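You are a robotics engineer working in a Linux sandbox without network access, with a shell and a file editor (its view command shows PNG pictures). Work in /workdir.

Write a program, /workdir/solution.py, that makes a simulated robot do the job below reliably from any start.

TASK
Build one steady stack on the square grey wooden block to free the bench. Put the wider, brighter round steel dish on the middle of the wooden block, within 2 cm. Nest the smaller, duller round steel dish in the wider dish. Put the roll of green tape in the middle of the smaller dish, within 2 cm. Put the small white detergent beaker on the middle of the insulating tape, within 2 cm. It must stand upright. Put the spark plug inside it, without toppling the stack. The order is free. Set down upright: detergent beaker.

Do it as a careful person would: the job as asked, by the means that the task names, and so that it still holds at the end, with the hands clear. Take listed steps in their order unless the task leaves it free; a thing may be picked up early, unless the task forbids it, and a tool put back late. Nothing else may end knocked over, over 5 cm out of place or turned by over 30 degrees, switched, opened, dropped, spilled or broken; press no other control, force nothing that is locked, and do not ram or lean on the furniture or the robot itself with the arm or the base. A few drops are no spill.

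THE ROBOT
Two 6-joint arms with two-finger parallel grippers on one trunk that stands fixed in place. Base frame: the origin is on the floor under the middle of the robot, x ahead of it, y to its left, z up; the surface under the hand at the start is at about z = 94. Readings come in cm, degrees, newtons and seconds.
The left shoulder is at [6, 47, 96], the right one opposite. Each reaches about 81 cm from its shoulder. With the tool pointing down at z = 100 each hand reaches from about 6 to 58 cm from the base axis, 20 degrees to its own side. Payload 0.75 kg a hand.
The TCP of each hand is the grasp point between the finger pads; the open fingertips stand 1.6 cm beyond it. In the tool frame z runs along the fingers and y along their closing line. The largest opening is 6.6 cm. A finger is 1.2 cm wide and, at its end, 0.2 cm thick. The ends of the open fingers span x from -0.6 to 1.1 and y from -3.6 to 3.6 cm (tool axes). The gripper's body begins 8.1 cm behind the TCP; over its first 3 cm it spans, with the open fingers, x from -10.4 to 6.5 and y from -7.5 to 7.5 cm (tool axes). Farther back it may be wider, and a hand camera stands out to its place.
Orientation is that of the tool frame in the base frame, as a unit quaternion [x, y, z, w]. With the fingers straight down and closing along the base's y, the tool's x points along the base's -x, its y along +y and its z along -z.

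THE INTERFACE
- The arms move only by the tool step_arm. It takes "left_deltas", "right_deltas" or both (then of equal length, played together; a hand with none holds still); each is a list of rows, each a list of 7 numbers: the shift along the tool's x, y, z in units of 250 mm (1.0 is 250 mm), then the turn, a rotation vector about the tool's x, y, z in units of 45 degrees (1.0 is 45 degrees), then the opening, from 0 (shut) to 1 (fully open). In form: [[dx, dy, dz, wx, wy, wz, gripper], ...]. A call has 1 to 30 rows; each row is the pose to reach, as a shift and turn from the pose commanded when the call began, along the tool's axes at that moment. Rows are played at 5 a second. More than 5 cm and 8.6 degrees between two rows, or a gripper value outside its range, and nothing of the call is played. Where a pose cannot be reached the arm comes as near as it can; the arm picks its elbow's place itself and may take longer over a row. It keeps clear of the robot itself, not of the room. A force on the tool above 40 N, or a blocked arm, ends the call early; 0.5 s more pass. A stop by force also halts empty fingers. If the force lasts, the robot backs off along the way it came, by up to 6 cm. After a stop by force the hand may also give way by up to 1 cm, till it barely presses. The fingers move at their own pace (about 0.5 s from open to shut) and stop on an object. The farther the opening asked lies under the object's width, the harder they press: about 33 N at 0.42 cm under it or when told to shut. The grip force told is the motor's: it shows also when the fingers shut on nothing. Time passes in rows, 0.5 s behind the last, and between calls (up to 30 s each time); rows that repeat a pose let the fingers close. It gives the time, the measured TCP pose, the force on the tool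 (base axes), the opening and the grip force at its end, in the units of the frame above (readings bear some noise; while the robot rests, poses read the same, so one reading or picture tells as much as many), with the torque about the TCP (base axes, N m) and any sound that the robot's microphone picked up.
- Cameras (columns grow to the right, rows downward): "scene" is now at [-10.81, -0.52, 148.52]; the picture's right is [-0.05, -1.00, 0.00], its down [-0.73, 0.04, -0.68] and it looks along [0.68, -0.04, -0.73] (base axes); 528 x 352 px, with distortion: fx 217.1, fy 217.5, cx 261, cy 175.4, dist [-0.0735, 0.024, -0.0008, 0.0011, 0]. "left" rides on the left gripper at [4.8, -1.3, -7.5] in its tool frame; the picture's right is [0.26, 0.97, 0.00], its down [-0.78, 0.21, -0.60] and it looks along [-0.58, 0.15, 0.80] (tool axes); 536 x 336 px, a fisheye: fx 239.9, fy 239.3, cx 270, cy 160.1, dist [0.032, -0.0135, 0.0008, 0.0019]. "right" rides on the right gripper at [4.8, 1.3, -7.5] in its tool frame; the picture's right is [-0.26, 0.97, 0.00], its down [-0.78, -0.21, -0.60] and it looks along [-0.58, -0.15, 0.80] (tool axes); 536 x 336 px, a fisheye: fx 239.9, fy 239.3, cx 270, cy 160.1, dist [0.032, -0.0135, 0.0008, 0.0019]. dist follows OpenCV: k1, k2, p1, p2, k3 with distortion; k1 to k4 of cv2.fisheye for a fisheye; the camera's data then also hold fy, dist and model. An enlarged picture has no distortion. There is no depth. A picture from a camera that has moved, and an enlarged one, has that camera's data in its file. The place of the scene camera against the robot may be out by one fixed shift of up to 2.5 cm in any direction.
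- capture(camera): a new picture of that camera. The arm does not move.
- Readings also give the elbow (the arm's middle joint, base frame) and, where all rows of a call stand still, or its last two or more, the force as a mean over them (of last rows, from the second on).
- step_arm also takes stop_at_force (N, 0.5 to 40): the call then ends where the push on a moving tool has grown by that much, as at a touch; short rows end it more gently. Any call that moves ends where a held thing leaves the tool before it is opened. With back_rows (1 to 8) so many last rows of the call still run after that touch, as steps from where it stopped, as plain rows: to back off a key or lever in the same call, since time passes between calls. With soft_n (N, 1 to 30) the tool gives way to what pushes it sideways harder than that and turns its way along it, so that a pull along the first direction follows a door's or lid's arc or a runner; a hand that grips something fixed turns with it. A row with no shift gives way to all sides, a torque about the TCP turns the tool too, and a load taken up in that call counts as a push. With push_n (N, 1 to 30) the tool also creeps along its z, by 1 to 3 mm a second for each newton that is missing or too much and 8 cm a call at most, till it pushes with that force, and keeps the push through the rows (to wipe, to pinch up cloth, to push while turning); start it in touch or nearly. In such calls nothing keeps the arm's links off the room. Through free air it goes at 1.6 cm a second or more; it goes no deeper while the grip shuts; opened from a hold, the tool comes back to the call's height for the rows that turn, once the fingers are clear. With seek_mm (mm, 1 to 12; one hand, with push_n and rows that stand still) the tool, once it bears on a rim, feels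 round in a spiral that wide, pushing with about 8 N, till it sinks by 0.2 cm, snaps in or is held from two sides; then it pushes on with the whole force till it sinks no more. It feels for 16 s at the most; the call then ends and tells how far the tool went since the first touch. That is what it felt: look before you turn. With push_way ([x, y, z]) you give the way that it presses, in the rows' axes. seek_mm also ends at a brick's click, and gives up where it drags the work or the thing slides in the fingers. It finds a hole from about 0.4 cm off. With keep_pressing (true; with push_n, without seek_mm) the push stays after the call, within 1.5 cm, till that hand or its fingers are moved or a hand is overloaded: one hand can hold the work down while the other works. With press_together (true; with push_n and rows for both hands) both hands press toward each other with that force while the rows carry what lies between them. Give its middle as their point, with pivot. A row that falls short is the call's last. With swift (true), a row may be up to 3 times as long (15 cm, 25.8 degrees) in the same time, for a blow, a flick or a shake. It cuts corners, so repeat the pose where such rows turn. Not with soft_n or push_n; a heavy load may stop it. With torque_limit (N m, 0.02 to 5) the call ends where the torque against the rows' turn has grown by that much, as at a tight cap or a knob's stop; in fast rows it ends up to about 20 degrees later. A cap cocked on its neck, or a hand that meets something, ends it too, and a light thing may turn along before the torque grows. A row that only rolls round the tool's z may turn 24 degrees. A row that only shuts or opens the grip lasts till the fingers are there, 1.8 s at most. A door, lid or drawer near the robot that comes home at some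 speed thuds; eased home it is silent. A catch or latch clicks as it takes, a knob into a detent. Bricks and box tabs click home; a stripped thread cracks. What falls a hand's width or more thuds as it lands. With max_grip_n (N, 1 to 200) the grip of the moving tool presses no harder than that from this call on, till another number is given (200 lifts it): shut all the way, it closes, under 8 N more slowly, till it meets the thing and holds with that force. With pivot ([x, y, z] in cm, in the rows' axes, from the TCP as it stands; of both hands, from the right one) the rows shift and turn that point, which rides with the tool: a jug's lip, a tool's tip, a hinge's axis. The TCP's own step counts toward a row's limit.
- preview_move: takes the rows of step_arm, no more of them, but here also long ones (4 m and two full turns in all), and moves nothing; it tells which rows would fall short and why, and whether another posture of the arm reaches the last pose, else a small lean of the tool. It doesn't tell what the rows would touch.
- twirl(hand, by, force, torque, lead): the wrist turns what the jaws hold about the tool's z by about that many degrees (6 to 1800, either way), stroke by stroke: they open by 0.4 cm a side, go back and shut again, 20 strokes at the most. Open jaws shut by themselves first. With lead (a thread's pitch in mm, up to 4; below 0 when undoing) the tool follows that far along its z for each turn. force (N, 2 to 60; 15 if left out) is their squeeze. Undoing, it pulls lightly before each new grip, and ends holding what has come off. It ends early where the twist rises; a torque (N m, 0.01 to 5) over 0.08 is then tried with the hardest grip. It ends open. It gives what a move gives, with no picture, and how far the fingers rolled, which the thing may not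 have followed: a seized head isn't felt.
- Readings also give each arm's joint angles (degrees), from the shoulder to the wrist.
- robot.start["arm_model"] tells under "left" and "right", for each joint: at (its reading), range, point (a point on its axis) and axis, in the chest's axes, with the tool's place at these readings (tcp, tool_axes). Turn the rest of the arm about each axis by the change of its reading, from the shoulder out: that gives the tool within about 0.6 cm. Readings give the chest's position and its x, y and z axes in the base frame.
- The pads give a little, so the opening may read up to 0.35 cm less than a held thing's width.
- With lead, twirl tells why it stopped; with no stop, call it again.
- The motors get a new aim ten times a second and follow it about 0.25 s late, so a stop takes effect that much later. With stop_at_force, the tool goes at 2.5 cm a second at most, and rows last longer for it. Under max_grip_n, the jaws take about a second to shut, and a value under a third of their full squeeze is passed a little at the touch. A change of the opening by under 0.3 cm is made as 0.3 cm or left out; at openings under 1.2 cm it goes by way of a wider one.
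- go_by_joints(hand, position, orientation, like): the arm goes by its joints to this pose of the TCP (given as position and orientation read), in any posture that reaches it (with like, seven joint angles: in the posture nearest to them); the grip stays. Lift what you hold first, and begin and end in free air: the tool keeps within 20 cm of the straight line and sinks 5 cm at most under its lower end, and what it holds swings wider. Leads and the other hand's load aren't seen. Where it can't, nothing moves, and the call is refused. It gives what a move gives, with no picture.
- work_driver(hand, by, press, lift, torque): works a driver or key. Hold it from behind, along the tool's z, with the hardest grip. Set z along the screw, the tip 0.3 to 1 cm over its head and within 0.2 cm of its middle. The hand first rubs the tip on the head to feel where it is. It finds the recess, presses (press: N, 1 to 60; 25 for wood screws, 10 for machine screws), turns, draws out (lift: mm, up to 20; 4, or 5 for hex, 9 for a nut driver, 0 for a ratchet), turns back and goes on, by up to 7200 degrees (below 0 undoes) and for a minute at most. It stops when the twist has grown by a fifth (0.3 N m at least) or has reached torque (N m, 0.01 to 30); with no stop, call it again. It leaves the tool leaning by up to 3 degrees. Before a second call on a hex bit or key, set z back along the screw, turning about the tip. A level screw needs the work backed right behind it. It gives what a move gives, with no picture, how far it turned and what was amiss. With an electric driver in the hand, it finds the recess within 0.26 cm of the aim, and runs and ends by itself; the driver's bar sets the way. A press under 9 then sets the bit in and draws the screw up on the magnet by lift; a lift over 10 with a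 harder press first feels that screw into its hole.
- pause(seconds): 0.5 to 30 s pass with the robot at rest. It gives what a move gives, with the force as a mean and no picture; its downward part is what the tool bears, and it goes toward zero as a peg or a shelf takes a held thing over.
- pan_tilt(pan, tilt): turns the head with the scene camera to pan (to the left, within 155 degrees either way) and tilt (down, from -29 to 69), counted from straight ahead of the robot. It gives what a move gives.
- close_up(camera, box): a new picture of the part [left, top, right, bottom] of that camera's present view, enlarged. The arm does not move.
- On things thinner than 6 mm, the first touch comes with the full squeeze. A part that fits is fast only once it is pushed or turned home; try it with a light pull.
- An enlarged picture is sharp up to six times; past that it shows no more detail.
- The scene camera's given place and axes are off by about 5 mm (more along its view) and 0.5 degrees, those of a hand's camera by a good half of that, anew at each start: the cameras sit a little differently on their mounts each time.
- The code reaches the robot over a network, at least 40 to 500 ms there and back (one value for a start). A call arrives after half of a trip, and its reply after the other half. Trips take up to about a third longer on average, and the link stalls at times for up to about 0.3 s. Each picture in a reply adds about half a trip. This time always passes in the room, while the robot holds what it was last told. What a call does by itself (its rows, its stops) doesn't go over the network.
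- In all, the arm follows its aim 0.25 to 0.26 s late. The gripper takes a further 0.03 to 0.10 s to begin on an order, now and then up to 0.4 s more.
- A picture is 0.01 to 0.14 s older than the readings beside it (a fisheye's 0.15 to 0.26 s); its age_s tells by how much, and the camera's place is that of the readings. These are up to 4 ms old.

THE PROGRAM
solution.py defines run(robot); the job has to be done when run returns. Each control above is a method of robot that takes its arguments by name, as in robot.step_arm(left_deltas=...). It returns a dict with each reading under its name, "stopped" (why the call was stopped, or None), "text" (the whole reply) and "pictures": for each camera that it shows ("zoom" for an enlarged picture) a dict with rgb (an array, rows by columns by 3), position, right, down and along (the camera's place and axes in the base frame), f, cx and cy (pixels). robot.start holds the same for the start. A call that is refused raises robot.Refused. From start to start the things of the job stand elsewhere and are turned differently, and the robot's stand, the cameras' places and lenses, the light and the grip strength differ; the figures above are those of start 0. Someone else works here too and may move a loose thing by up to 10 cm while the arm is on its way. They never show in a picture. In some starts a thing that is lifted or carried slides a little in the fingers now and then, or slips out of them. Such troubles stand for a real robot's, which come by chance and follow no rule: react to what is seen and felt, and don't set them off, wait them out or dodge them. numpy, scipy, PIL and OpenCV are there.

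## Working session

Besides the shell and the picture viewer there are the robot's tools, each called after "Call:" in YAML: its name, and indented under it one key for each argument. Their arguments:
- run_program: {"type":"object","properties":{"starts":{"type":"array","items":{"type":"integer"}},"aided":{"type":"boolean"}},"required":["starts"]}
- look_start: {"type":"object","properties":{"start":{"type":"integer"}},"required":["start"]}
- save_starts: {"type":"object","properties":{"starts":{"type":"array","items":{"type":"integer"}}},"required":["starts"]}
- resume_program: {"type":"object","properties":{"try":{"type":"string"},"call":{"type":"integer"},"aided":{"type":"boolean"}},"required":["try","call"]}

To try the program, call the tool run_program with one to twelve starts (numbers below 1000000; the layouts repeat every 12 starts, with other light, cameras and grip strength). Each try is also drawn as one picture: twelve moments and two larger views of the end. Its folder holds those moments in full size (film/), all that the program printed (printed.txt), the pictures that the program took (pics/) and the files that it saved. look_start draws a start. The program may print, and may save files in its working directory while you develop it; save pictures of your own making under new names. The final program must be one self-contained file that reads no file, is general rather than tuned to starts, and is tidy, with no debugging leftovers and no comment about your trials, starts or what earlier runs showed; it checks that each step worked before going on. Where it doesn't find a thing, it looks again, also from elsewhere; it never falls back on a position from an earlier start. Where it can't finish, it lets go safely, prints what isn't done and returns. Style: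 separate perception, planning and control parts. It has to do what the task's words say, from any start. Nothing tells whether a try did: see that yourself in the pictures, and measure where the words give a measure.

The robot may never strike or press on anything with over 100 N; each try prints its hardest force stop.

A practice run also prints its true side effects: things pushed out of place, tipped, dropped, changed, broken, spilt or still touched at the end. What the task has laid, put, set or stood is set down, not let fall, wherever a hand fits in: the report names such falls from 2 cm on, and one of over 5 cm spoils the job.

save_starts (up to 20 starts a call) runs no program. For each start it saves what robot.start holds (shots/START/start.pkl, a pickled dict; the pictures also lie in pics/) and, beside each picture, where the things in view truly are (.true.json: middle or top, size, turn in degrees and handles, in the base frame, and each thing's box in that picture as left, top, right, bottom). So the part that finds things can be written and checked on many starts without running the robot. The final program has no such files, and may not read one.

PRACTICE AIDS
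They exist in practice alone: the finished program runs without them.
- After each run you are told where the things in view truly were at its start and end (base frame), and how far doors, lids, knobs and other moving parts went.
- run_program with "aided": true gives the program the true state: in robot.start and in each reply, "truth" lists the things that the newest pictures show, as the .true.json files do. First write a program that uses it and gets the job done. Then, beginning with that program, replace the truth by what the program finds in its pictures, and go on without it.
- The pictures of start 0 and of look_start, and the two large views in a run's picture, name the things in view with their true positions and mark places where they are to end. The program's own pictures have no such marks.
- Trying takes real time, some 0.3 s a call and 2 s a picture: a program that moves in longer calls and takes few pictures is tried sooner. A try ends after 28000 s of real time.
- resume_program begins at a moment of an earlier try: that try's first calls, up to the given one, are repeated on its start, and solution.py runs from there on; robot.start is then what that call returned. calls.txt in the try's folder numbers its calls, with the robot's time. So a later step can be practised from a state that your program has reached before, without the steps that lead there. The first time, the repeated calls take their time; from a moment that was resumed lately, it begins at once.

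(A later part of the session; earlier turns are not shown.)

```bash
cd /workdir && sed -n 1,300p src/c_perception.py
```

```text
# ============================================================================
# Perception
# ============================================================================

class View:
    """A picture without distortion, its camera and its edges."""

    def __init__(self, picture):
        left, _, right = np.linalg.svd(np.stack([picture[k] for k in ("right", "down", "along")], 1))
        self.pose = shift(picture["position"])
        self.pose[:3, :3] = left @ right
        self.focal = float(picture["f"])
        self.centre = np.array([picture["cx"], picture["cy"]], float)
        self.colour = cv2.GaussianBlur(picture["rgb"].astype(np.float32), (0, 0), 0.7)
        self.tone = np.sqrt(self.colour)
        self.lightness = np.log(self.colour.min(2) + 8)
        self.clear = cv2.erode(picture.get("valid", np.ones(self.colour.shape[:2], np.uint8)),
                               np.ones((7, 7), np.uint8), borderValue=0)
        self._fields = {}

    @property
    def eye(self):
        return origin(self.pose)

    @cached_property
    def backdrop(self):
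        """The usual lightness of the picture, which is that of the bench."""
        return np.median(self.lightness[self.clear > 0])

    @cached_property
    def chroma(self):
        """How far the hue of each pixel is from that of the grey bench."""
        tint = np.log(self.colour + 8)
        return np.ptp(tint - np.median(tint[self.clear > 0], axis=0), axis=2) * self.clear

    def project(self, points):
        local = (points - self.eye) @ self.pose[:3, :3]
        return self.centre + self.focal * local[..., :2] / np.maximum(local[..., 2:], 1e-2)

    def aim(self):
        """The point of the bench that the camera looks at."""
        return self.eye + z_axis(self.pose) * (BENCH_Z - self.eye[2]) / z_axis(self.pose)[2]

    def pixels_per_cm(self, point):
        return self.focal / max((point - self.eye) @ z_axis(self.pose), 5.0)

    def normals(self, points, tangents):
        """Where outline points fall in the picture, and the way across the outline there."""
        pixels = self.project(points)
        along = unit(self.project(points + 0.02 * tangents) - pixels)
        return pixels, np.stack([along[..., 1], -along[..., 0]], -1)

    @staticmethod
    def sample(image, pixels):
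        flat = np.clip(pixels.reshape(-1, 2), -9, 9999).astype(np.float32)
        grid = np.resize(flat, (len(flat) // 1024 + 1, 1024, 2))
        values = cv2.remap(image, grid, None, cv2.INTER_LINEAR, borderValue=0)
        return values.reshape((-1,) + image.shape[2:])[:len(flat)].reshape(
            pixels.shape[:-1] + image.shape[2:])

    def hide(self, points):
        """Leave out the part of the picture that the hull of these points covers."""
        ahead = points[(points - self.eye) @ z_axis(self.pose) > 0.5]
        if len(ahead) > 2:
            hull = cv2.convexHull(np.clip(self.project(ahead), -2e4, 2e4).astype(np.int32))
            cv2.fillConvexPoly(self.clear, hull, 0)
            self._fields.clear()

    def field(self, blur):
        """Edge strength (0 to 1) and direction, as a vector at twice the edge's angle."""
        if 0 not in self._fields:
            dx, dy = (cv2.Sobel(self.tone, -1, *order) / 8 for order in ((1, 0), (0, 1)))
            doubled = np.dstack([(dx * dx - dy * dy).sum(2), 2 * (dx * dy).sum(2)])
            self._fields[0] = doubled * (self.clear / (norm(doubled) + 0.08))[..., None]
        if blur not in self._fields:
            self._fields[blur] = cv2.GaussianBlur(self._fields[0], (0, 0), blur)
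        return self._fields[blur]

    def response(self, pixels, normals, blur):
        """How much of an edge with the given normal there is at each pixel."""
        value, (x, y) = self.sample(self.field(blur), pixels), np.moveaxis(normals, -1, 0)
        return value[..., 0] * (x * x - y * y) + value[..., 1] * 2 * x * y


def stitch(pictures):
    """One picture from enlarged parts of the same view."""
    focal = max(p["f"] for p in pictures)
    corners = np.array([(np.array(corner) - (p["cx"], p["cy"])) * focal / p["f"]
                        for p in pictures for corner in ((0, 0), p["rgb"].shape[1::-1])])
    centre = -corners.min(0)
    width, height = np.ptp(corners, axis=0).astype(int)
    total, weight = np.zeros((height, width, 3), np.float32), np.zeros((height, width), np.float32)
    for picture in pictures:
        scale = focal / picture["f"]
        warp = np.c_[scale * np.eye(2), centre - scale * np.array([picture["cx"], picture["cy"]])]
        ramps = [np.minimum(np.arange(n), np.arange(n)[::-1]) for n in picture["rgb"].shape[:2]]
        share = cv2.warpAffine(np.outer(*ramps).astype(np.float32), warp, (width, height))
        part = cv2.warpAffine(picture["rgb"].astype(np.float32), warp, (width, height),
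                              flags=cv2.INTER_CUBIC, borderMode=cv2.BORDER_REPLICATE)
        overlap = (share > 0) & (weight > 0)
        if overlap.any():
            part *= (np.median(total[overlap] / weight[overlap, None])
                     / max(np.median(part[overlap]), 1.0))
        total += part * share[..., None]
        weight += share
    rgb = np.clip(total / np.maximum(weight, 1e-6)[..., None], 0, 255)
    return dict(pictures[0], rgb=rgb, valid=(weight > 0).astype(np.uint8),
                f=focal, cx=centre[0], cy=centre[1])


def unhidden(points, eye, thing, others):
    """Which points of a thing neither it nor the other things hide from the eye."""
    steps = np.arange(0.2, 18.0, 0.15)
    rays = points[:, None] + steps[:, None] * unit(eye - points)[:, None]
    before_eye = steps < norm(eye - points)[:, None]
    seen = ~((thing.distance(rays) < -0.04) & before_eye).any(1)
    for other in others:
        if other is not thing and other.pose is not None and (
                norm(origin(other.pose) - origin(thing.pose)) < 30):
            margin = np.minimum(0.15, steps / 4 - 0.15)
            seen &= ~((other.distance(rays) < margin) & before_eye).any(1)
    return seen


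def seen_outline(eye, thing, others=()):
    """Points and tangents of a thing's outline that can be seen from the eye."""
    points, tangents = thing.shape.outline(transform(inverse(thing.pose), eye[None])[0])
    points, tangents = transform(thing.pose, points), rotate(thing.pose, tangents)
    seen = unhidden(points, eye, thing, others)
    return points[seen], tangents[seen]


def pictured_outline(view, thing, others=()):
    points, tangents = seen_outline(view.eye, thing, others)
    shown = view.sample(view.clear, view.project(points)) > 0
    return points[shown], tangents[shown]


def nearest_edges(view, points, tangents, reach):
    """For each outline point the likeliest edge within reach (pixels): place, normal, weight."""
    pixels, normals = view.normals(points, tangents)
    offsets = np.arange(-reach - 1, reach + 1.01, 0.5)
    line = pixels[:, None] + offsets[:, None] * normals[:, None]
    sideways = normals[:, None, ::-1] * (1, -1)
    tones = sum(view.sample(view.tone, line + k * sideways) for k in (-1.5, 0, 1.5)) / 3
    slope, offsets, line = norm(tones[:, 2:] - tones[:, :-2]), offsets[1:-1], line[:, 1:-1]
    quality = np.maximum(view.response(line, normals[:, None], 0), 0)
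    quality[:, 1:-1] *= (slope[:, 1:-1] >= slope[:, 2:]) & (slope[:, 1:-1] > slope[:, :-2])
    quality[:, [0, -1]] = 0
    merit = quality * slope ** 0.25 * np.exp(-0.5 * (offsets / (0.7 * reach)) ** 2)
    rows, best = np.arange(len(points)), np.clip(merit.argmax(1), 1, len(offsets) - 2)
    before, peak, after = (slope[rows, best + k] for k in (-1, 0, 1))
    fine = np.clip(0.5 * (before - after) / np.minimum(before - 2 * peak + after, -1e-6), -1, 1)
    return pixels + (offsets[best] + 0.5 * fine)[:, None] * normals, normals, quality[rows, best]


def support(view, thing, others=()):
    """How much of the thing's outline lies on edges (0 to 1), and how much of it is in view."""
    points, tangents = pictured_outline(view, thing, others)
    if len(points) < 8:
        return 0.0, 0.0
    pixels, normals = view.normals(points, tangents)
    slack = max(1.0, 0.06 * view.pixels_per_cm(origin(thing.pose)))
    found, _, quality = nearest_edges(view, points, tangents, round(slack) + 1)
    hit = quality * np.clip(2 - norm(found - pixels) / slack, 0, 1)
    return hit.mean(), len(points) / len(seen_outline(view.eye, thing)[0])


@dataclass
class Prior:
    """Where something is believed to be, with the covariance of its shift and its turn about a pivot."""
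    pose: np.ndarray
    covariance: np.ndarray
    pivot: np.ndarray

    @classmethod
    def within(cls, pose, spread, frame=None):
        """A prior whose spread is given along the axes of a frame, or else about the pose's origin."""
        frame = shift(origin(pose)) if frame is None else frame
        root = np.kron(np.eye(2), frame[:3, :3]) * spread
        return cls(pose, root @ root.T, origin(frame))

    def widened(self, factor):
        return replace(self, covariance=factor ** 2 * self.covariance)

    def departure(self, pose):
        return displacement(shift(self.pivot), pose @ inverse(self.pose) @ shift(self.pivot))


def search(view, points, tangents, prior):
    """The rigid motion, within a prior's spread, that best lays an outline on edges."""
    if len(points) < 8:
        return np.eye(4)
    keep = np.linspace(0, len(points) - 1, min(len(points), 110)).astype(int)
    points, tangents, root = points[keep], tangents[keep], np.linalg.cholesky(prior.covariance).T
    random = np.random.default_rng(0)
    draws = np.vstack([np.zeros(6), random.normal(size=(2400, 6))])
    travel = norm(view.project(transform(twist(draws[:60] @ root, prior.pivot), points))
                  - view.project(points))
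    step, blur = 1.0, np.clip(np.median(travel) / 4, 2, 10)
    for _ in range(5):
        motions = twist(draws @ root, prior.pivot)
        pixels, normals = view.normals(transform(motions, points), rotate(motions, tangents))
        merit = np.maximum(view.response(pixels, normals, round(blur)), 0).mean(1)
        merit *= np.exp(-0.02 * (draws ** 2).sum(1))
        best = draws[np.argsort(-merit)[:30]]
        step, blur = 0.45 * step, max(1.0, 0.6 * blur)
        draws = np.vstack([best, np.repeat(best, 20, 0) + step * random.normal(size=(600, 6))])
    return twist(best[0] @ root, prior.pivot)


def adjust(view, priors, others=(), camera=None, reaches=(5, 3, 2, 2)):
    """Fit the poses of things ({thing: Prior}), and the camera's if it has a prior, to the edges.

    Gives the information (an inverse covariance) that the picture holds on the camera's pose.
    """
    bodies = list(priors.items()) + [(view, camera or Prior.within(view.pose, 1e-4))]
    stiffness = np.linalg.inv(block_diag(*(prior.covariance for _, prior in bodies)))
    for reach in reaches:
        matches = []
        for thing in priors:
            points, tangents = pictured_outline(view, thing, others)
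            matches.append((transform(inverse(thing.pose), points),
                            *nearest_edges(view, points, tangents, reach)))
        for _ in range(3):
            departures = [prior.departure(body.pose) for body, prior in bodies]
            pivots = [prior.pivot + d[:3] for (_, prior), d in zip(bodies, departures)]
            normal, gradient = stiffness.copy(), stiffness @ np.concatenate(departures)
            for k, (thing, (local, found, normals, quality)) in enumerate(zip(priors, matches)):
                points = transform(thing.pose, local)
                pixels = view.project(points)
                error = ((pixels - found) * normals).sum(1)
                pull = np.stack([((view.project(points + 1e-3 * axis) - pixels) * normals).sum(1)
                                 for axis in (X, Y, Z)], 1) * 1e3
                jacobian = np.zeros((len(points), len(stiffness)))
                for block, sign in ((k, 1), (len(priors), -1)):
                    moment = np.radians(np.cross(points - pivots[block], pull))
                    jacobian[:, 6 * block:6 * block + 6] = sign * np.c_[pull, moment]
                noise = 1.0 + 0.08 * view.pixels_per_cm(origin(thing.pose))
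                weight = quality / (1 + (error / (0.35 * reach)) ** 2) / noise ** 2
                normal += jacobian.T @ (jacobian * weight[:, None])
                gradient += jacobian.T @ (weight * error)
            steps = -np.linalg.solve(normal, gradient).reshape(-1, 6)
            for (body, _), step, pivot in zip(bodies, steps, pivots):
                body.pose = twist(step, pivot) @ body.pose
    return np.linalg.inv(np.linalg.inv(normal)[-6:, -6:]) - stiffness[-6:, -6:]


def settled(view, thing, prior, others=()):
    """A copy of a thing, moved from its prior on to its outline in the picture."""
    trial = replace(thing, pose=prior.pose)
    trial.pose = search(view, *seen_outline(view.eye, trial, others), prior) @ trial.pose
    adjust(view, {trial: prior}, others)
    return trial


def likeness(view, thing, poses):
    return thing.paleness(view, poses) if thing.paleness else np.ones(poses.shape[:-2])


def roundness(view, thing):
    """Less than 1 where a thing is seen so nearly edge-on that straight lines could pass for it."""
    if thing.shape.radius < thing.shape.height:
        return 1.0
    return min(1.0, abs(unit(view.eye - thing.place) @ z_axis(thing.pose)) / 0.5)


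def candidates(view, thing, rests, level, allowed, count):
    """The poses on a level surface at which the edges look most like the thing."""
    foot = np.r_[view.eye[:2], level]
    cell = 0.4 if thing.shape.radius < 2 else 0.7
    ranges = np.arange(cell, 100, cell)
    ways = np.arange(-180, 180, np.degrees(cell / max(1.4 * (view.eye[2] - level), 25)))
    places = shift(foot) @ turn(Z, ways)[None] @ shift(ranges[:, None] * X)[:, None]
    usable = allowed(origin(places)) & (view.sample(view.clear, view.project(origin(places))) > 0)
    blur = max(1, round(0.45 * cell * view.focal / (1.5 * (view.eye[2] - level))))
    found = []
    for rest, period in rests:
        attitudes = turn(Z, np.arange(0, max(period, 1), 7.5 if period < 180 else 12)) @ rest
        scores = np.zeros((len(attitudes),) + usable.shape)
        for band in np.array_split(np.arange(len(ranges)), 10):
            rows, columns = np.nonzero(usable[band])
            if not len(rows):
                continue
            eye = np.array([-ranges[band].mean(), 0, view.eye[2] - level])
            for k, attitude in enumerate(attitudes):
                poses = places[band[rows], columns] @ attitude
                score = likeness(view, thing, poses)
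                likely = score > 0.2
                outline = seen_outline(eye, replace(thing, pose=attitude))
                points, tangents = (part[np.linspace(0, len(part) - 1, 48).astype(int)] for part in outline)
                frames = poses[likely] @ inverse(attitude)
                edges = view.response(*view.normals(transform(frames, points), rotate(frames, tangents)), blur)
                scores[k, band[rows][likely], columns[likely]] = score[likely] * edges.mean(1)
        best = scores.max(0)
        for row, column in np.argwhere((best == maximum_filter(best, 5)) & (best > 0)):
            pose = places[row, column] @ attitudes[scores[:, row, column].argmax()]
            found.append((best[row, column], pose))
    return [pose for _, pose in sorted(found, key=lambda item: -item[0])[:count]]
```

```bash
cd /workdir && sed -n 300,504p src/c_perception.py
```

```text
def finger_offset(view):
    """How far the open fingers appear from their place in the tool frame, or None if not seen."""
    prior = Prior.within(np.eye(4), (0.3, 0.3, 0.35, 0.1, 0.1, 0.1))
    fingers = settled(view, Thing("fingers", Gripper), prior)
    return fingers.place if support(view, fingers)[0] > 0.6 else None


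@dataclass
class Fit:
    """One reading of a picture: the poses of the camera and the things, and those things that it shows."""
    merit: float
    poses: dict
    seen: list
    information: np.ndarray
    complete: bool


class Scene:
    """What is believed about the things, and how pictures change that."""

    GLIMPSE, FAIR_VIEW = 0.12, 0.3
    NEAR = 42.0

    def __init__(self):
        self.things = make_things()
        self.held = None
        self.phantoms = []
        self.area = np.zeros((0, 3))

    def standing(self, but=None):
        """The things with a known pose that are not in a hand."""
        return [t for t in self.things if t.pose is not None and t not in (self.held, but)]

    def missing(self):
        return [t for t in self.things if t.pose is None]

    def pile(self, thing):
        """A thing with those that lie over or under it."""
        return [other for other in self.standing()
                if norm((other.place - thing.place)[:2]) < max(thing.shape.radius, other.shape.radius)]

    def widen_area(self):
        """The work area is the part of the bench between the places where the things have stood."""
        points = np.vstack([self.area] + [t.skin() for t in self.standing() if t.confirmed])
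        self.area = points[ConvexHull(points[:, :2]).vertices] * (1, 1, 0) + BENCH_Z * Z

    def margin(self, points):
        """How far inside the work area each point lies, seen from above."""
        inward = np.cross(Z, unit(np.roll(self.area, -1, 0) - self.area))
        return (points @ inward.T - (self.area * inward).sum(1)).min(-1)

    def confirm(self, thing):
        """Note that a thing has been seen. If it rests as usual, that tells its height and its tilt."""
        thing.confirmed, thing.sightings = True, thing.sightings + 1
        rest = thing.rests[0][0]
        under = [other for other in self.pile(thing) if self.things.index(other) < self.things.index(thing)]
        base = under[-1] if under else None
        rise = (base.seat()[2] if base else BENCH_Z) + origin(rest)[2] - thing.place[2]
        axis = z_axis(turn(Z, bearing(z_axis(thing.pose))) @ rest)
        if abs(rise) < 0.6 and angle_between(z_axis(thing.pose), axis) < 5:
            righting = spin(np.degrees(np.cross(z_axis(thing.pose), axis)), thing.place)
            thing.pose, thing.level = shift(rise * Z) @ righting @ thing.pose, True
            if base:
                for other in under:
                    other.confirmed = True

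    def refute(self, thing):
        """Note that a thing is not where it was believed to be. A mere likeness is not taken for it again."""
        if thing.sightings == 0:
            self.phantoms.append((thing, thing.place))
        thing.lose()

    def shows(self, view, thing, others, margin=0.0):
        """Whether a thing is seen at its pose. A bare, pale one has to look pale, too."""
        score, share = support(view, thing, others)
        bare = thing.on_bench() and all(other.place[2] < thing.place[2] + 2 for other in self.pile(thing))
        if bare and (share > 0.7 or not thing.sightings) and (
                share < self.FAIR_VIEW or likeness(view, thing, thing.pose) < 0.2):
            return False
        return score >= thing.proof + margin and share >= self.GLIMPSE

    def denies(self, view, thing):
        """Whether the picture has a near, open view of a thing's place and nothing like it is there."""
        score, share = support(view, thing, self.standing())
        return score < 0.33 and share > 0.5 and norm(thing.place - view.eye) < self.NEAR

    def in_view(self, view):
        others = self.standing()
        return [t for t in others if support(view, t, others)[1] >= self.GLIMPSE]

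    def _fit(self, view, camera, expected):
        others, priors = self.standing(), {t: Prior.within(t.pose, t.doubt) for t in expected}
        points, tangents = map(np.vstack, zip(*(pictured_outline(view, t, others) for t in expected)))
        view.pose = inverse(search(view, points, tangents, camera)) @ view.pose
        adjust(view, priors, others, camera, (8, 5, 3))
        stragglers = [thing for thing in expected if not self.shows(view, thing, others)]
        complete = True
        for thing in stragglers:
            thing.pose, rest = priors.pop(thing).pose, self.standing(but=thing)
            if support(view, thing, rest)[1] > self.FAIR_VIEW:
                complete = False
                prior = Prior.within(thing.pose, 2 * (STANDING if thing.level else ASKEW))
                trial = settled(view, thing, prior, rest)
                if self.shows(view, trial, rest, margin=0.1):
                    thing.pose, priors[thing] = trial.pose, prior
        information = adjust(view, priors, others, camera, (3, 2))
        merit = sum(score * np.sqrt(share) * (0.7 if thing in stragglers else 1.0)
                    for thing in priors for score, share in [support(view, thing, others)])
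        return Fit(merit, {body: body.pose for body in expected + [view]}, list(priors), information, complete)

    def register(self, view, camera):
        """Correct the camera's pose by the things in its picture, and theirs.

        Gives the things that were seen and the information gained on the camera's pose.
        """
        expected = self.in_view(view)
        if not expected:
            return [], np.zeros((6, 6))
        before, best = {body: body.pose for body in expected + [view]}, None
        for width, handicap in ((1.3, 0.0), (3.0, 0.15)):
            fit = self._fit(view, camera.widened(width), expected)
            if best is None or fit.merit > best.merit + handicap:
                best = fit
            for body, pose in before.items():
                body.pose = pose
            if best.complete:
                break
        for body, pose in best.poses.items():
            body.pose = pose
        return best.seen, best.information

    def track(self, view, thing, tips, fresh):
        """Follow a held thing, which may slide or swing about the fingertips; tell whether it was seen."""
        prior = Prior.within(thing.pose, (0.1, 0.05, 0.12, 1.5, 2.0, 1.0), tips)
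        others, best = self.standing(), 0.0
        for width, handicap in ((2.5, 0.0), (6, 0.1)) if fresh else ((1, 0.0), (2.5, 0.04), (6, 0.14)):
            trial = settled(view, thing, prior.widened(width), others)
            score, share = support(view, trial, others)
            if share >= 0.15 and score - handicap > max(best, thing.proof):
                best, thing.pose = score - handicap, trial.pose
            if best > 0.75:
                break
        return best > 0

    def _best_match(self, view, thing, rests, spread, level, centre, reach):
        """The score and the pose of what looks most like a thing on one level surface."""
        others = self.standing(but=thing)
        room = 0.5 * min(thing.shape.radius, 3)

        def allowed(places):
            free = norm((places - centre)[..., :2]) < reach
            for other in others:
                if other.place[2] < level + 1.5:
                    free &= other.distance(places + (room + 0.3) * Z) > room
            for phantom, place in self.phantoms:
                if phantom is thing and norm(place - view.eye) > self.NEAR:
                    free &= norm((places - place)[..., :2]) > 3
            return free

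        best = 0.0, None
        for pose in candidates(view, thing, rests, level, allowed, 16 if thing.paleness else 5):
            trial = settled(view, thing, Prior.within(pose, spread), others)
            score, share = support(view, trial, others)
            score *= likeness(view, thing, trial.pose) ** 0.35 * min(1, share / 0.55) * roundness(view, trial)
            if score > best[0] and gap(trial.skin(), others) > -0.8:
                best = score, trial.pose
        return best

    def find(self, view, thing, centre, reach, anyhow=False):
        """Search the bench around a point for a thing; tell whether it was found.

        With anyhow it may also lie on the things that come before it, askew, or on its side.
        """
        surfaces, attitudes = [(BENCH_Z, centre, reach)], [(thing.rests[:1], 1.2 * STANDING, thing.hint)]
        if anyhow:
            surfaces += [(base.seat()[2], base.place, base.shape.radius)
                         for base in self.things[:self.things.index(thing)] if base.pose is not None]
            attitudes.append((thing.rests[1:], 1.5 * ASKEW, thing.proof + 0.1))
        for rests, spread, least in attitudes:
            matches = [self._best_match(view, thing, rests, spread, *surface) for surface in surfaces]
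            score, pose = max(matches, key=lambda match: match[0])
            if score > least:
                thing.expect(pose, level=least == thing.hint)
                thing.confirmed = thing.level and not thing.paleness and score > 0.7
                return True
        return False

    def find_inside(self, view, thing, cup):
        """Search a cup for a rod that leans in it; tell whether it was found."""
        others, best = self.standing(but=thing), (0.0, None)
        for way, lean, end in product(range(0, 360, 30), (16, 28), (0, 180)):
            pose = (shift(cup.seat() + 0.1 * Z) @ turn(Z, way) @ shift((1.9 - lean / 9) * X)
                    @ turn(Y, lean) @ shift(thing.shape.height * Z) @ turn(Y, end))
            trial = replace(thing, pose=pose)
            adjust(view, {trial: Prior.within(pose, (0.3, 0.3, 0.15, 4, 4, 4))}, others, reaches=(9, 5, 3))
            score, share = support(view, trial, others)
            best = max(best, (score * min(1, share / 0.5), trial.pose), key=lambda match: match[0])
        if best[0] > 0.33:
            thing.expect(best[1])
            thing.confirmed = True
        return best[0] > 0.33
```

```bash
cd /workdir && cat src/d_planning.py
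```

```text
# ============================================================================
# Planning
# ============================================================================

class Kinematics:
    """One arm in closed form, with a running estimate of the error between its read and its true pose.

    The joints are: azimuth, upper arm from the vertical, elbow bend, forearm roll,
    wrist pitch and tool roll. The error is made of the joints' offsets, a shift of the
    shoulder against the scene, a shift of the tool, and a shift and a turn of the tool
    that hold only near the present posture.
    """

    LOW = np.array([-120.0, -60.0, 18.0, -150.0, 18.0, -170.0])
    HIGH = np.array([120.0, 79.0, 160.0, 150.0, 123.0, 170.0])
    EASE = np.array([20.0, 10.0, 22.0, 80.0, 10.0, 40.0])
    OFFSETS, SHOULDER, TOOL, LOCAL = slice(0, 6), slice(6, 9), slice(9, 12), slice(12, 18)
    SPREAD = np.repeat((0.8, 2.3, 1.5, 0.4, 0.25, 0.18, 0.9), (3, 3, 2, 1, 3, 3, 3))
    MISFIT = np.diag(np.repeat((0.15, 0.7), 3) ** 2)

    def __init__(self, start, hand):
        model = start["arm_model"][hand]
        shoulder, elbow, wrist = np.array(model["point"])[[1, 3, 5]]
        self.mount = shoulder + start["chest position"]
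        self.lengths = norm(np.diff([shoulder, elbow, wrist, model["tcp"]], axis=0))
        self.error, self.covariance = np.zeros(18), np.diag(self.SPREAD ** 2)
        self.posture = np.zeros(6)

    @property
    def shoulder(self):
        return self.mount + self.error[self.SHOULDER]

    def frames(self, joints):
        """The poses of the elbow, the wrist and the tool as the motors read them."""
        q = np.moveaxis(np.asarray(joints, float), -1, 0)
        upper, fore, tool = (shift(length * Z) for length in self.lengths)
        elbow = shift(self.mount) @ turn(Z, q[0]) @ turn(Y, q[1]) @ upper
        wrist = elbow @ turn(Y, q[2]) @ fore
        return elbow, wrist, wrist @ turn(Z, q[3]) @ turn(Y, q[4]) @ turn(Z, q[5]) @ tool

    def solve(self, read):
        """The joints at which the motors read a tool pose; out of reach, the elbow is straight."""
        upper, fore, tool = self.lengths
        wrist = origin(read) - tool * z_axis(read) - self.mount
        bend = np.arccos(np.clip((norm(wrist) ** 2 - upper ** 2 - fore ** 2) / (2 * upper * fore), -1, 1))
        lift = angle_between(wrist, Z) - np.degrees(np.arctan2(fore * np.sin(bend), upper + fore * np.cos(bend)))
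        azimuth, bend = bearing(wrist), np.degrees(bend)
        rest = turn(Y, -lift - bend) @ turn(Z, -azimuth) @ read
        return np.stack([azimuth, lift, bend, bearing(z_axis(rest)), angle_between(z_axis(rest), Z),
                         bearing(rest[..., 2, :2] * (-1, 1))], -1)

    def _tool_error(self, error):
        return shift(error[..., self.TOOL]) @ twist(error[..., self.LOCAL], np.zeros(3))

    def forward(self, joints, error=None):
        """The true tool pose at the joints' readings."""
        error = self.error if error is None else error
        return (shift(error[..., self.SHOULDER]) @ self.frames(joints + error[..., self.OFFSETS])[2]
                @ self._tool_error(error))

    def inverse(self, true):
        """The joints' readings at a true tool pose."""
        return self.solve(shift(-self.error[self.SHOULDER]) @ true
                          @ inverse(self._tool_error(self.error))) - self.error[self.OFFSETS]

    def _sensitivity(self):
        nudged = self.forward(self.posture, self.error + 0.01 * np.eye(18))
        return displacement(self.forward(self.posture), nudged).T / 0.01

    def predict(self, joints):
        """Carry the estimate over to a new posture; gives the covariance of the tool pose there."""
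        kept = np.ones(18)
        kept[self.LOCAL] = np.exp(-(norm(joints - self.posture) + 4) / 50)
        self.posture, self.error = joints, kept * self.error
        self.covariance = np.outer(kept, kept) * self.covariance + np.diag((1 - kept ** 2) * self.SPREAD ** 2)
        sensitivity = self._sensitivity()
        return sensitivity @ self.covariance @ sensitivity.T

    def correct(self, true, information):
        """Take in the tool pose that a picture shows, with the information that it holds."""
        sensitivity = self._sensitivity()
        cross = self.covariance @ sensitivity.T
        expected = sensitivity @ cross
        for _ in range(2):
            miss = displacement(self.forward(self.posture), true)
            self.error = self.error + cross @ np.linalg.solve(expected, miss)
        weight = np.linalg.solve(np.eye(6) + information @ (expected + self.MISFIT), information)
        self.covariance = self.covariance - cross @ weight @ cross.T

    def stand_beside(self, other):
        """Start from the shift against the scene that the other arm has found."""
        self.error[self.SHOULDER] = other.error[self.SHOULDER]
        self.covariance[self.SHOULDER, self.SHOULDER] = 0.7 ** 2 * np.eye(3)

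    def eased(self, tool):
        """A tool pose in free air, leant outward about the TCP if the elbow would be nearly straight."""
        for _ in range(2):
            wrist = origin(tool) - self.lengths[2] * z_axis(tool) - self.shoulder
            excess = np.maximum(norm(wrist) - 0.96 * self.lengths[:2].sum(), 0)
            axis = np.cross(z_axis(tool), unit(wrist))
            lean = np.minimum(np.degrees(excess / self.lengths[2] / (norm(axis) + 0.01)), 12)
            tool = turn(unit(axis), lean, origin(tool)) @ tool
        return tool

    def strain(self, joints, slack=0.0):
        """A cost that grows near the joints' limits and is infinite beyond them."""
        margin = np.minimum(joints - self.LOW, self.HIGH - joints) + slack
        cost = (np.clip(1 - margin / self.EASE, 0, 1) ** 2).sum(-1)
        return np.where(margin.min(-1) < 0, np.inf, cost)

    def links(self, joints):
        """Points along the middle of the upper arm and of the forearm."""
        elbow, wrist = (origin(frame)[..., None, :] + self.error[self.SHOULDER]
                        for frame in self.frames(joints)[:2])
        share = np.linspace(0, 1, 7)[:, None]
        return np.concatenate([self.shoulder + share * (elbow - self.shoulder),
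                               elbow + share * (wrist - elbow)], -2)


@dataclass
class Grasp:
    """A way to hold a thing: the tool's pose in the thing's frame and how the fingers work."""
    pose: np.ndarray
    opening: float
    width: float
    release: float
    force: float
    cost: float

    def fits(self, width):
        """Whether the opening of the shut fingers says that they hold the thing."""
        return max(self.width - 0.9, 0.12) < width < self.width + 1.3


def pinch(point, lean, tilt, roll, beyond):
    """The tool pose that closes along y on a point, with the tips ending beyond it.

    The tool points down, leans about x and tilts about its closing line.
    """
    return (shift(point) @ turn(X, -lean) @ turn(Y, 180 + tilt) @ turn(Z, roll)
            @ shift(beyond * Z - Gripper.TIP))


def wall_grasps(radius, height, lean, depth, tilts, width, release):
    """One finger inside a ring's wall and one outside."""
    return [Grasp(pinch((0, radius, height), lean, tilt, roll, depth / 2 / np.cos(np.radians(tilt))),
                  width + 2.0, width, release, 40.0, (tilt / 40) ** 2)
            for tilt, roll in product(tilts, (0, 180))]


def beaker_grasps():
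    """Across the beaker, a little under its rim; the hand's camera sees most from the lower side."""
    return [Grasp(pinch((0, 0, 5.6), 0, tilt, roll, 0.7), Gripper.OPEN, 5.5, Gripper.OPEN, 12.0,
                  ((tilt - 28) / 30) ** 2 + cost)
            for tilt, (roll, cost) in product((10, 20, 30, 40, 50, 60, 70), ((0, 0.6), (180, 0.0)))]


def plug_grasps():
    """Across the plug's insulator; the hand's camera sees most from the side of the thread."""
    return [Grasp(pinch((0, 0, height), 0, 90 - slant, roll, 0.7), 3.2, 1.2, 1.8, 40.0, cost + blindness)
            for (height, slant, cost), (roll, blindness) in product(
                ((1.9, 44, 0.2), (1.9, 36, 0.0), (1.9, 28, 0.1), (1.9, 20, 0.3),
                 (1.3, 10, 0.0), (1.3, 0, 0.0), (1.5, -15, 0.2), (1.7, -30, 0.6)), ((0, 1.2), (180, 0.0)))]


GRASPS = {
    WIDE_DISH_SHAPE: wall_grasps(6.96, 3.1, 16, 2.2, range(-40, 41, 10), 0.2, 2.0),
    SMALL_DISH_SHAPE: wall_grasps(6.1, 2.75, 11, 1.5, range(-40, 41, 10), 0.2, 0.9),
    TAPE_SHAPE: wall_grasps(2.35, 1.2, 0, 1.3, range(-50, 51, 10), 1.3, 2.4),
    BEAKER_SHAPE: beaker_grasps(),
    PLUG_SHAPE: plug_grasps(),
}
HOVER, APPROACH = 6.0, 3.0
TURNS = turn(Z, np.arange(0, 360, 10))


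def shortfall(room, wanted, least):
    """A cost for having less room than wanted; infinite under the least."""
    return np.where(room < least, np.inf, np.clip((wanted - room) / (wanted - least), 0, 1) ** 2)


def backed_off(tool, distance):
    return tool @ shift(-distance * Z)


def raised(tool, height):
    return shift(height * Z) @ tool


@dataclass
class OnTop:
    """The goal of standing upright on the middle of another thing."""
    base: Thing

    def options(self, thing, grasp):
        """The poses that meet the goal, and their costs."""
        return shift(self.base.seat()) @ TURNS, 0.0

    @staticmethod
    def release(grasp):
        return grasp.release

    def met_by(self, thing, within):
        off = thing.place - self.base.seat()
        return norm(off[:2]) < within and abs(off[2]) < 0.7 and angle_between(z_axis(thing.pose), Z) < 7


class Inside(OnTop):
    """The goal of a rod that leans inside a cup, let go as low as the fingers fit."""

    LEANS, OFFSETS, DROPS = np.array(list(product(
        np.arange(6, 31, 4), np.arange(-1.5, 0.6, 0.25), np.arange(0.3, 2.5, 0.3)))).T

    def options(self, thing, grasp):
        poses = (shift(self.base.seat() + np.outer(self.OFFSETS, X) + np.outer(self.DROPS, Z)) @ turn(Y, self.LEANS)
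                 @ shift(thing.shape.height * Z) @ turn(Z, -bearing(z_axis(grasp.pose))))
        fingers = transform(poses @ grasp.pose, np.vstack(Gripper.fingers(grasp.release)))
        rod = transform(poses, thing.shape.skin[thing.shape.skin[:, 2] > -2.5])
        costs = (3 * shortfall(gap(fingers, [self.base]), 0.6, 0.15)
                 + 3 * shortfall(gap(rod, [self.base]), 0.8, 0.3) + 0.7 * self.DROPS ** 2 - self.LEANS / 30)
        about_cup = shift(self.base.seat()) @ TURNS @ shift(-self.base.seat())
        return about_cup @ poses[costs.argmin()], costs.min()

    def met_by(self, thing, within):
        off = thing.place - self.base.seat()
        return norm(off[:2]) < self.base.shape.radius - 0.8 and 0 < off[2] < self.base.shape.height - 2


@dataclass
class Aside:
    """The goal of resting in one of some poses on the free bench."""
    poses: np.ndarray
    costs: np.ndarray
    base = None

    @staticmethod
    def release(grasp):
        return grasp.opening

    def options(self, thing, grasp):
        return (self.poses[:, None] @ TURNS).reshape(-1, 4, 4), np.repeat(self.costs, len(TURNS))


@dataclass
class Move:
    """A pick and place.

    pickup is the tool's pose at the grip, and floor the height at which the thing rested.
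    looks counts the pictures of it in the hand, unseen the latest of them that failed to
    show it, and setbacks the failed tries to set it down.
    """
    cost: float
    thing: Thing = None
    goal: object = None
    arm: object = None
    grasp: Grasp = None
    pickup: np.ndarray = None
    floor: float = BENCH_Z
    looks: int = 0
    unseen: int = 0
    setbacks: int = 0


class Planner:
    """Chooses moves, grasps, places and routes that are within reach and clear of the things."""

    BODY = np.vstack(Gripper.BODY)
    BYSTANDERS_Z = BENCH_Z + 7.5
    DETOUR = 3.0

    def __init__(self, scene, arms, ignored=()):
        self.scene, self.arms, self.ignored = scene, arms, ignored
        self.failed = []

    def rate(self, kinematics, tools, thing, opening, slack=0.0):
        """The cost of taking or leaving a thing at each of the tool poses; slack widens the limits."""
        costs = np.full(tools.shape[:-2], np.inf)
        usable = z_axis(tools)[..., 2] < -0.3
        if usable.any():
            tools = tools[usable]
            stations = np.stack([tools, kinematics.eased(backed_off(tools, HOVER)), backed_off(tools, APPROACH),
                                 raised(tools, 2), kinematics.eased(raised(tools, HOVER))])
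            joints = kinematics.inverse(stations)
            costs[usable] = kinematics.strain(joints, min(10 * slack, 3)).max(0) + self._repetition(tools)
            within = np.isfinite(costs[usable])
            if within.any():
                links = kinematics.links(joints[0, within])
                costs[np.isfinite(costs)] += self._crowding(stations[:3, within], links, thing, opening, slack)
        return costs

    def _repetition(self, tools):
        """The cost of trying again what has failed."""
        apart = [displacement(failed, tools) / np.repeat((2.0, 12.0), 3) for failed in self.failed]
        return sum(0.8 * np.exp(-norm(offset) ** 2) for offset in apart)

    def _crowding(self, stations, links, thing, opening, slack):
        """The cost of coming near other things, the bench, or whatever stands outside the work area."""
        others = [other for other in self.scene.standing(but=thing) if other not in self.ignored]
        fingers = transform(stations, np.vstack(Gripper.fingers(opening)))
        body = transform(stations[:2], self.BODY)
        ground = np.where(self.scene.margin(body[0]) > -3, BENCH_Z + 5, self.BYSTANDERS_Z)
        return (3 * shortfall(gap(fingers, others).min(0) + slack, 1.2, -0.35)
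                + shortfall(fingers[0, ..., 2].min(-1) - BENCH_Z + slack, 0.3, 0.05)
                + 3 * shortfall(gap(body, others).min(0) + slack, 3.5, 0.8)
                + 3 * shortfall((body[0, ..., 2] - ground).min(-1) + slack, 1.5, -3.0)
                + 3 * shortfall(gap(links, others) + slack, 8.0, 5.0))

    def pick_costs(self, arm, thing, grasp, poses):
        """The cost of each way round a thing for a grasp, at each of its poses."""
        return grasp.cost + self.rate(arm.kinematics, poses[..., None, :, :] @ TURNS @ grasp.pose,
                                      thing, grasp.opening)

    def place_costs(self, arm, thing, grasp, goal, slack=0.0):
        """The cost of each of a goal's options for a thing in a grasp."""
        poses, extra = goal.options(thing, grasp)
        return extra + self.rate(arm.kinematics, poses @ grasp.pose, thing, goal.release(grasp), slack)

    def _holds(self, thing):
        return product(sorted(GRASPS[thing.shape], key=lambda grasp: grasp.cost), self.arms)

    def direct(self, thing, goal):
        """The cheapest single move of a thing to a goal; without a goal, the cheapest pick."""
        best = Move(np.inf)
        for grasp, arm in self._holds(thing):
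            costs = self.pick_costs(arm, thing, grasp, thing.pose)
            cost, grasp = costs.min(), replace(grasp, pose=TURNS[costs.argmin()] @ grasp.pose)
            if cost < best.cost and goal is not None:
                cost += self.place_costs(arm, thing, grasp, goal).min()
            if cost < best.cost:
                best = Move(cost, thing, goal, arm, grasp)
        return best

    def aside(self, thing, goal=None):
        """Free places on the bench for a thing, rated by how well it goes on to a goal from there."""
        spots = self.scene.area.mean(0) + np.array(list(product(*[range(-42, 43, 3)] * 2, [0])))
        room = np.minimum(gap(spots[:, None] + Z, self.scene.standing(but=thing)) - 2,
                          self.scene.margin(spots) + 2) - thing.shape.reach
        roomiest = np.argsort(-room)
        chosen = roomiest[:max((room > 0).sum(), 1)][::1 + (room > 0).sum() // 30]
        rest, period = thing.rests[0]
        attitudes = turn(Z, np.arange(0, max(period, 1), 30)) @ rest
        poses = (shift(spots[chosen])[:, None] @ attitudes).reshape(-1, 4, 4)
        costs = np.repeat(2 * shortfall(room[chosen], 6.0, -1.0), len(attitudes))
        if goal is not None:
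            onward = np.full(len(poses), np.inf)
            for grasp, arm in self._holds(thing):
                placing = self.place_costs(arm, thing, grasp, goal).min()
                if placing + grasp.cost < onward.min(initial=np.inf) + 1:
                    onward = np.minimum(onward, placing + self.pick_costs(arm, thing, grasp, poses).min(-1))
            costs += onward
        best = np.argsort(costs)[:16]
        return Aside(poses[best], costs[best] + self.DETOUR)

    def move(self, thing, goal):
        """The next move that takes a thing to its goal, directly or by way of a free place."""
        moves = [self.direct(thing, goal)]
        if moves[0].cost > self.DETOUR + 2:
            moves.append(self.direct(thing, self.aside(thing, goal)))
        return min(moves, key=lambda move: move.cost)

    def _hand(self, opening, load):
        return np.vstack(Gripper.fingers(opening) + [self.BODY] + ([] if load is None else [load]))

    def is_low(self, tool):
        """Whether the fingertips are down among the things."""
        tip = transform(tool, Gripper.TIP[None])
        return tip[0, 2] < BENCH_Z + 4 or gap(tip, self.scene.standing()) < 4

    def viewpoint(self, kinematics, point, distance, load):
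        """Joints at which the hand is clear and its camera looks at a point, as steeply as the arm can."""
        way = point - kinematics.shoulder
        heading = turn(Z, np.clip(bearing(way), -85, 85))
        target = shift(kinematics.shoulder) @ heading @ shift((np.clip(norm(way[:2]), 18, 64), 0, way[2]))
        for further, tilt in product(range(0, 17, 4), range(0, 51, 5)):
            eye = origin(target @ turn(Y, min(12 - tilt, 0)) @ shift((distance + further) * Z))
            tool = shift(eye) @ heading @ turn(Y, 180 - tilt) @ shift(-Gripper.EYE)
            joints, hand = kinematics.inverse(tool), transform(tool, self._hand(Gripper.OPEN, load))
            if joints[2] > 32 and min(gap(hand, self.scene.standing()), hand[:, 2].min() - self.BYSTANDERS_Z) > 2.5:
                break
        return np.clip(joints, kinematics.LOW, kinematics.HIGH)

    def route(self, kinematics, start, end, opening, load=None):
        """Joint corners up, across and down, with the arm raised as little as keeps it clear."""
        points = self._hand(opening, load)
        share, things = np.linspace(0, 1, 17)[:, None], self.scene.standing()
        best = -np.inf, None
        for lifts in sorted(product((0, 4, 8, 13, 19, 26), repeat=2), key=lambda pair: sum(pair) + max(pair)):
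            first, last = (joints - lift * np.eye(6)[1] for joints, lift in zip((start, end), lifts))
            across = first + share * (last - first)
            swept = transform(kinematics.forward(across), points)
            room = min(gap(swept, things).min(), swept[..., 2].min() - self.BYSTANDERS_Z + 1,
                       gap(kinematics.links(across), things).min() - 4)
            if room > best[0]:
                best = room, [start, first, last, end]
            if room >= 2.0:
                break
        return np.array(best[1])
```

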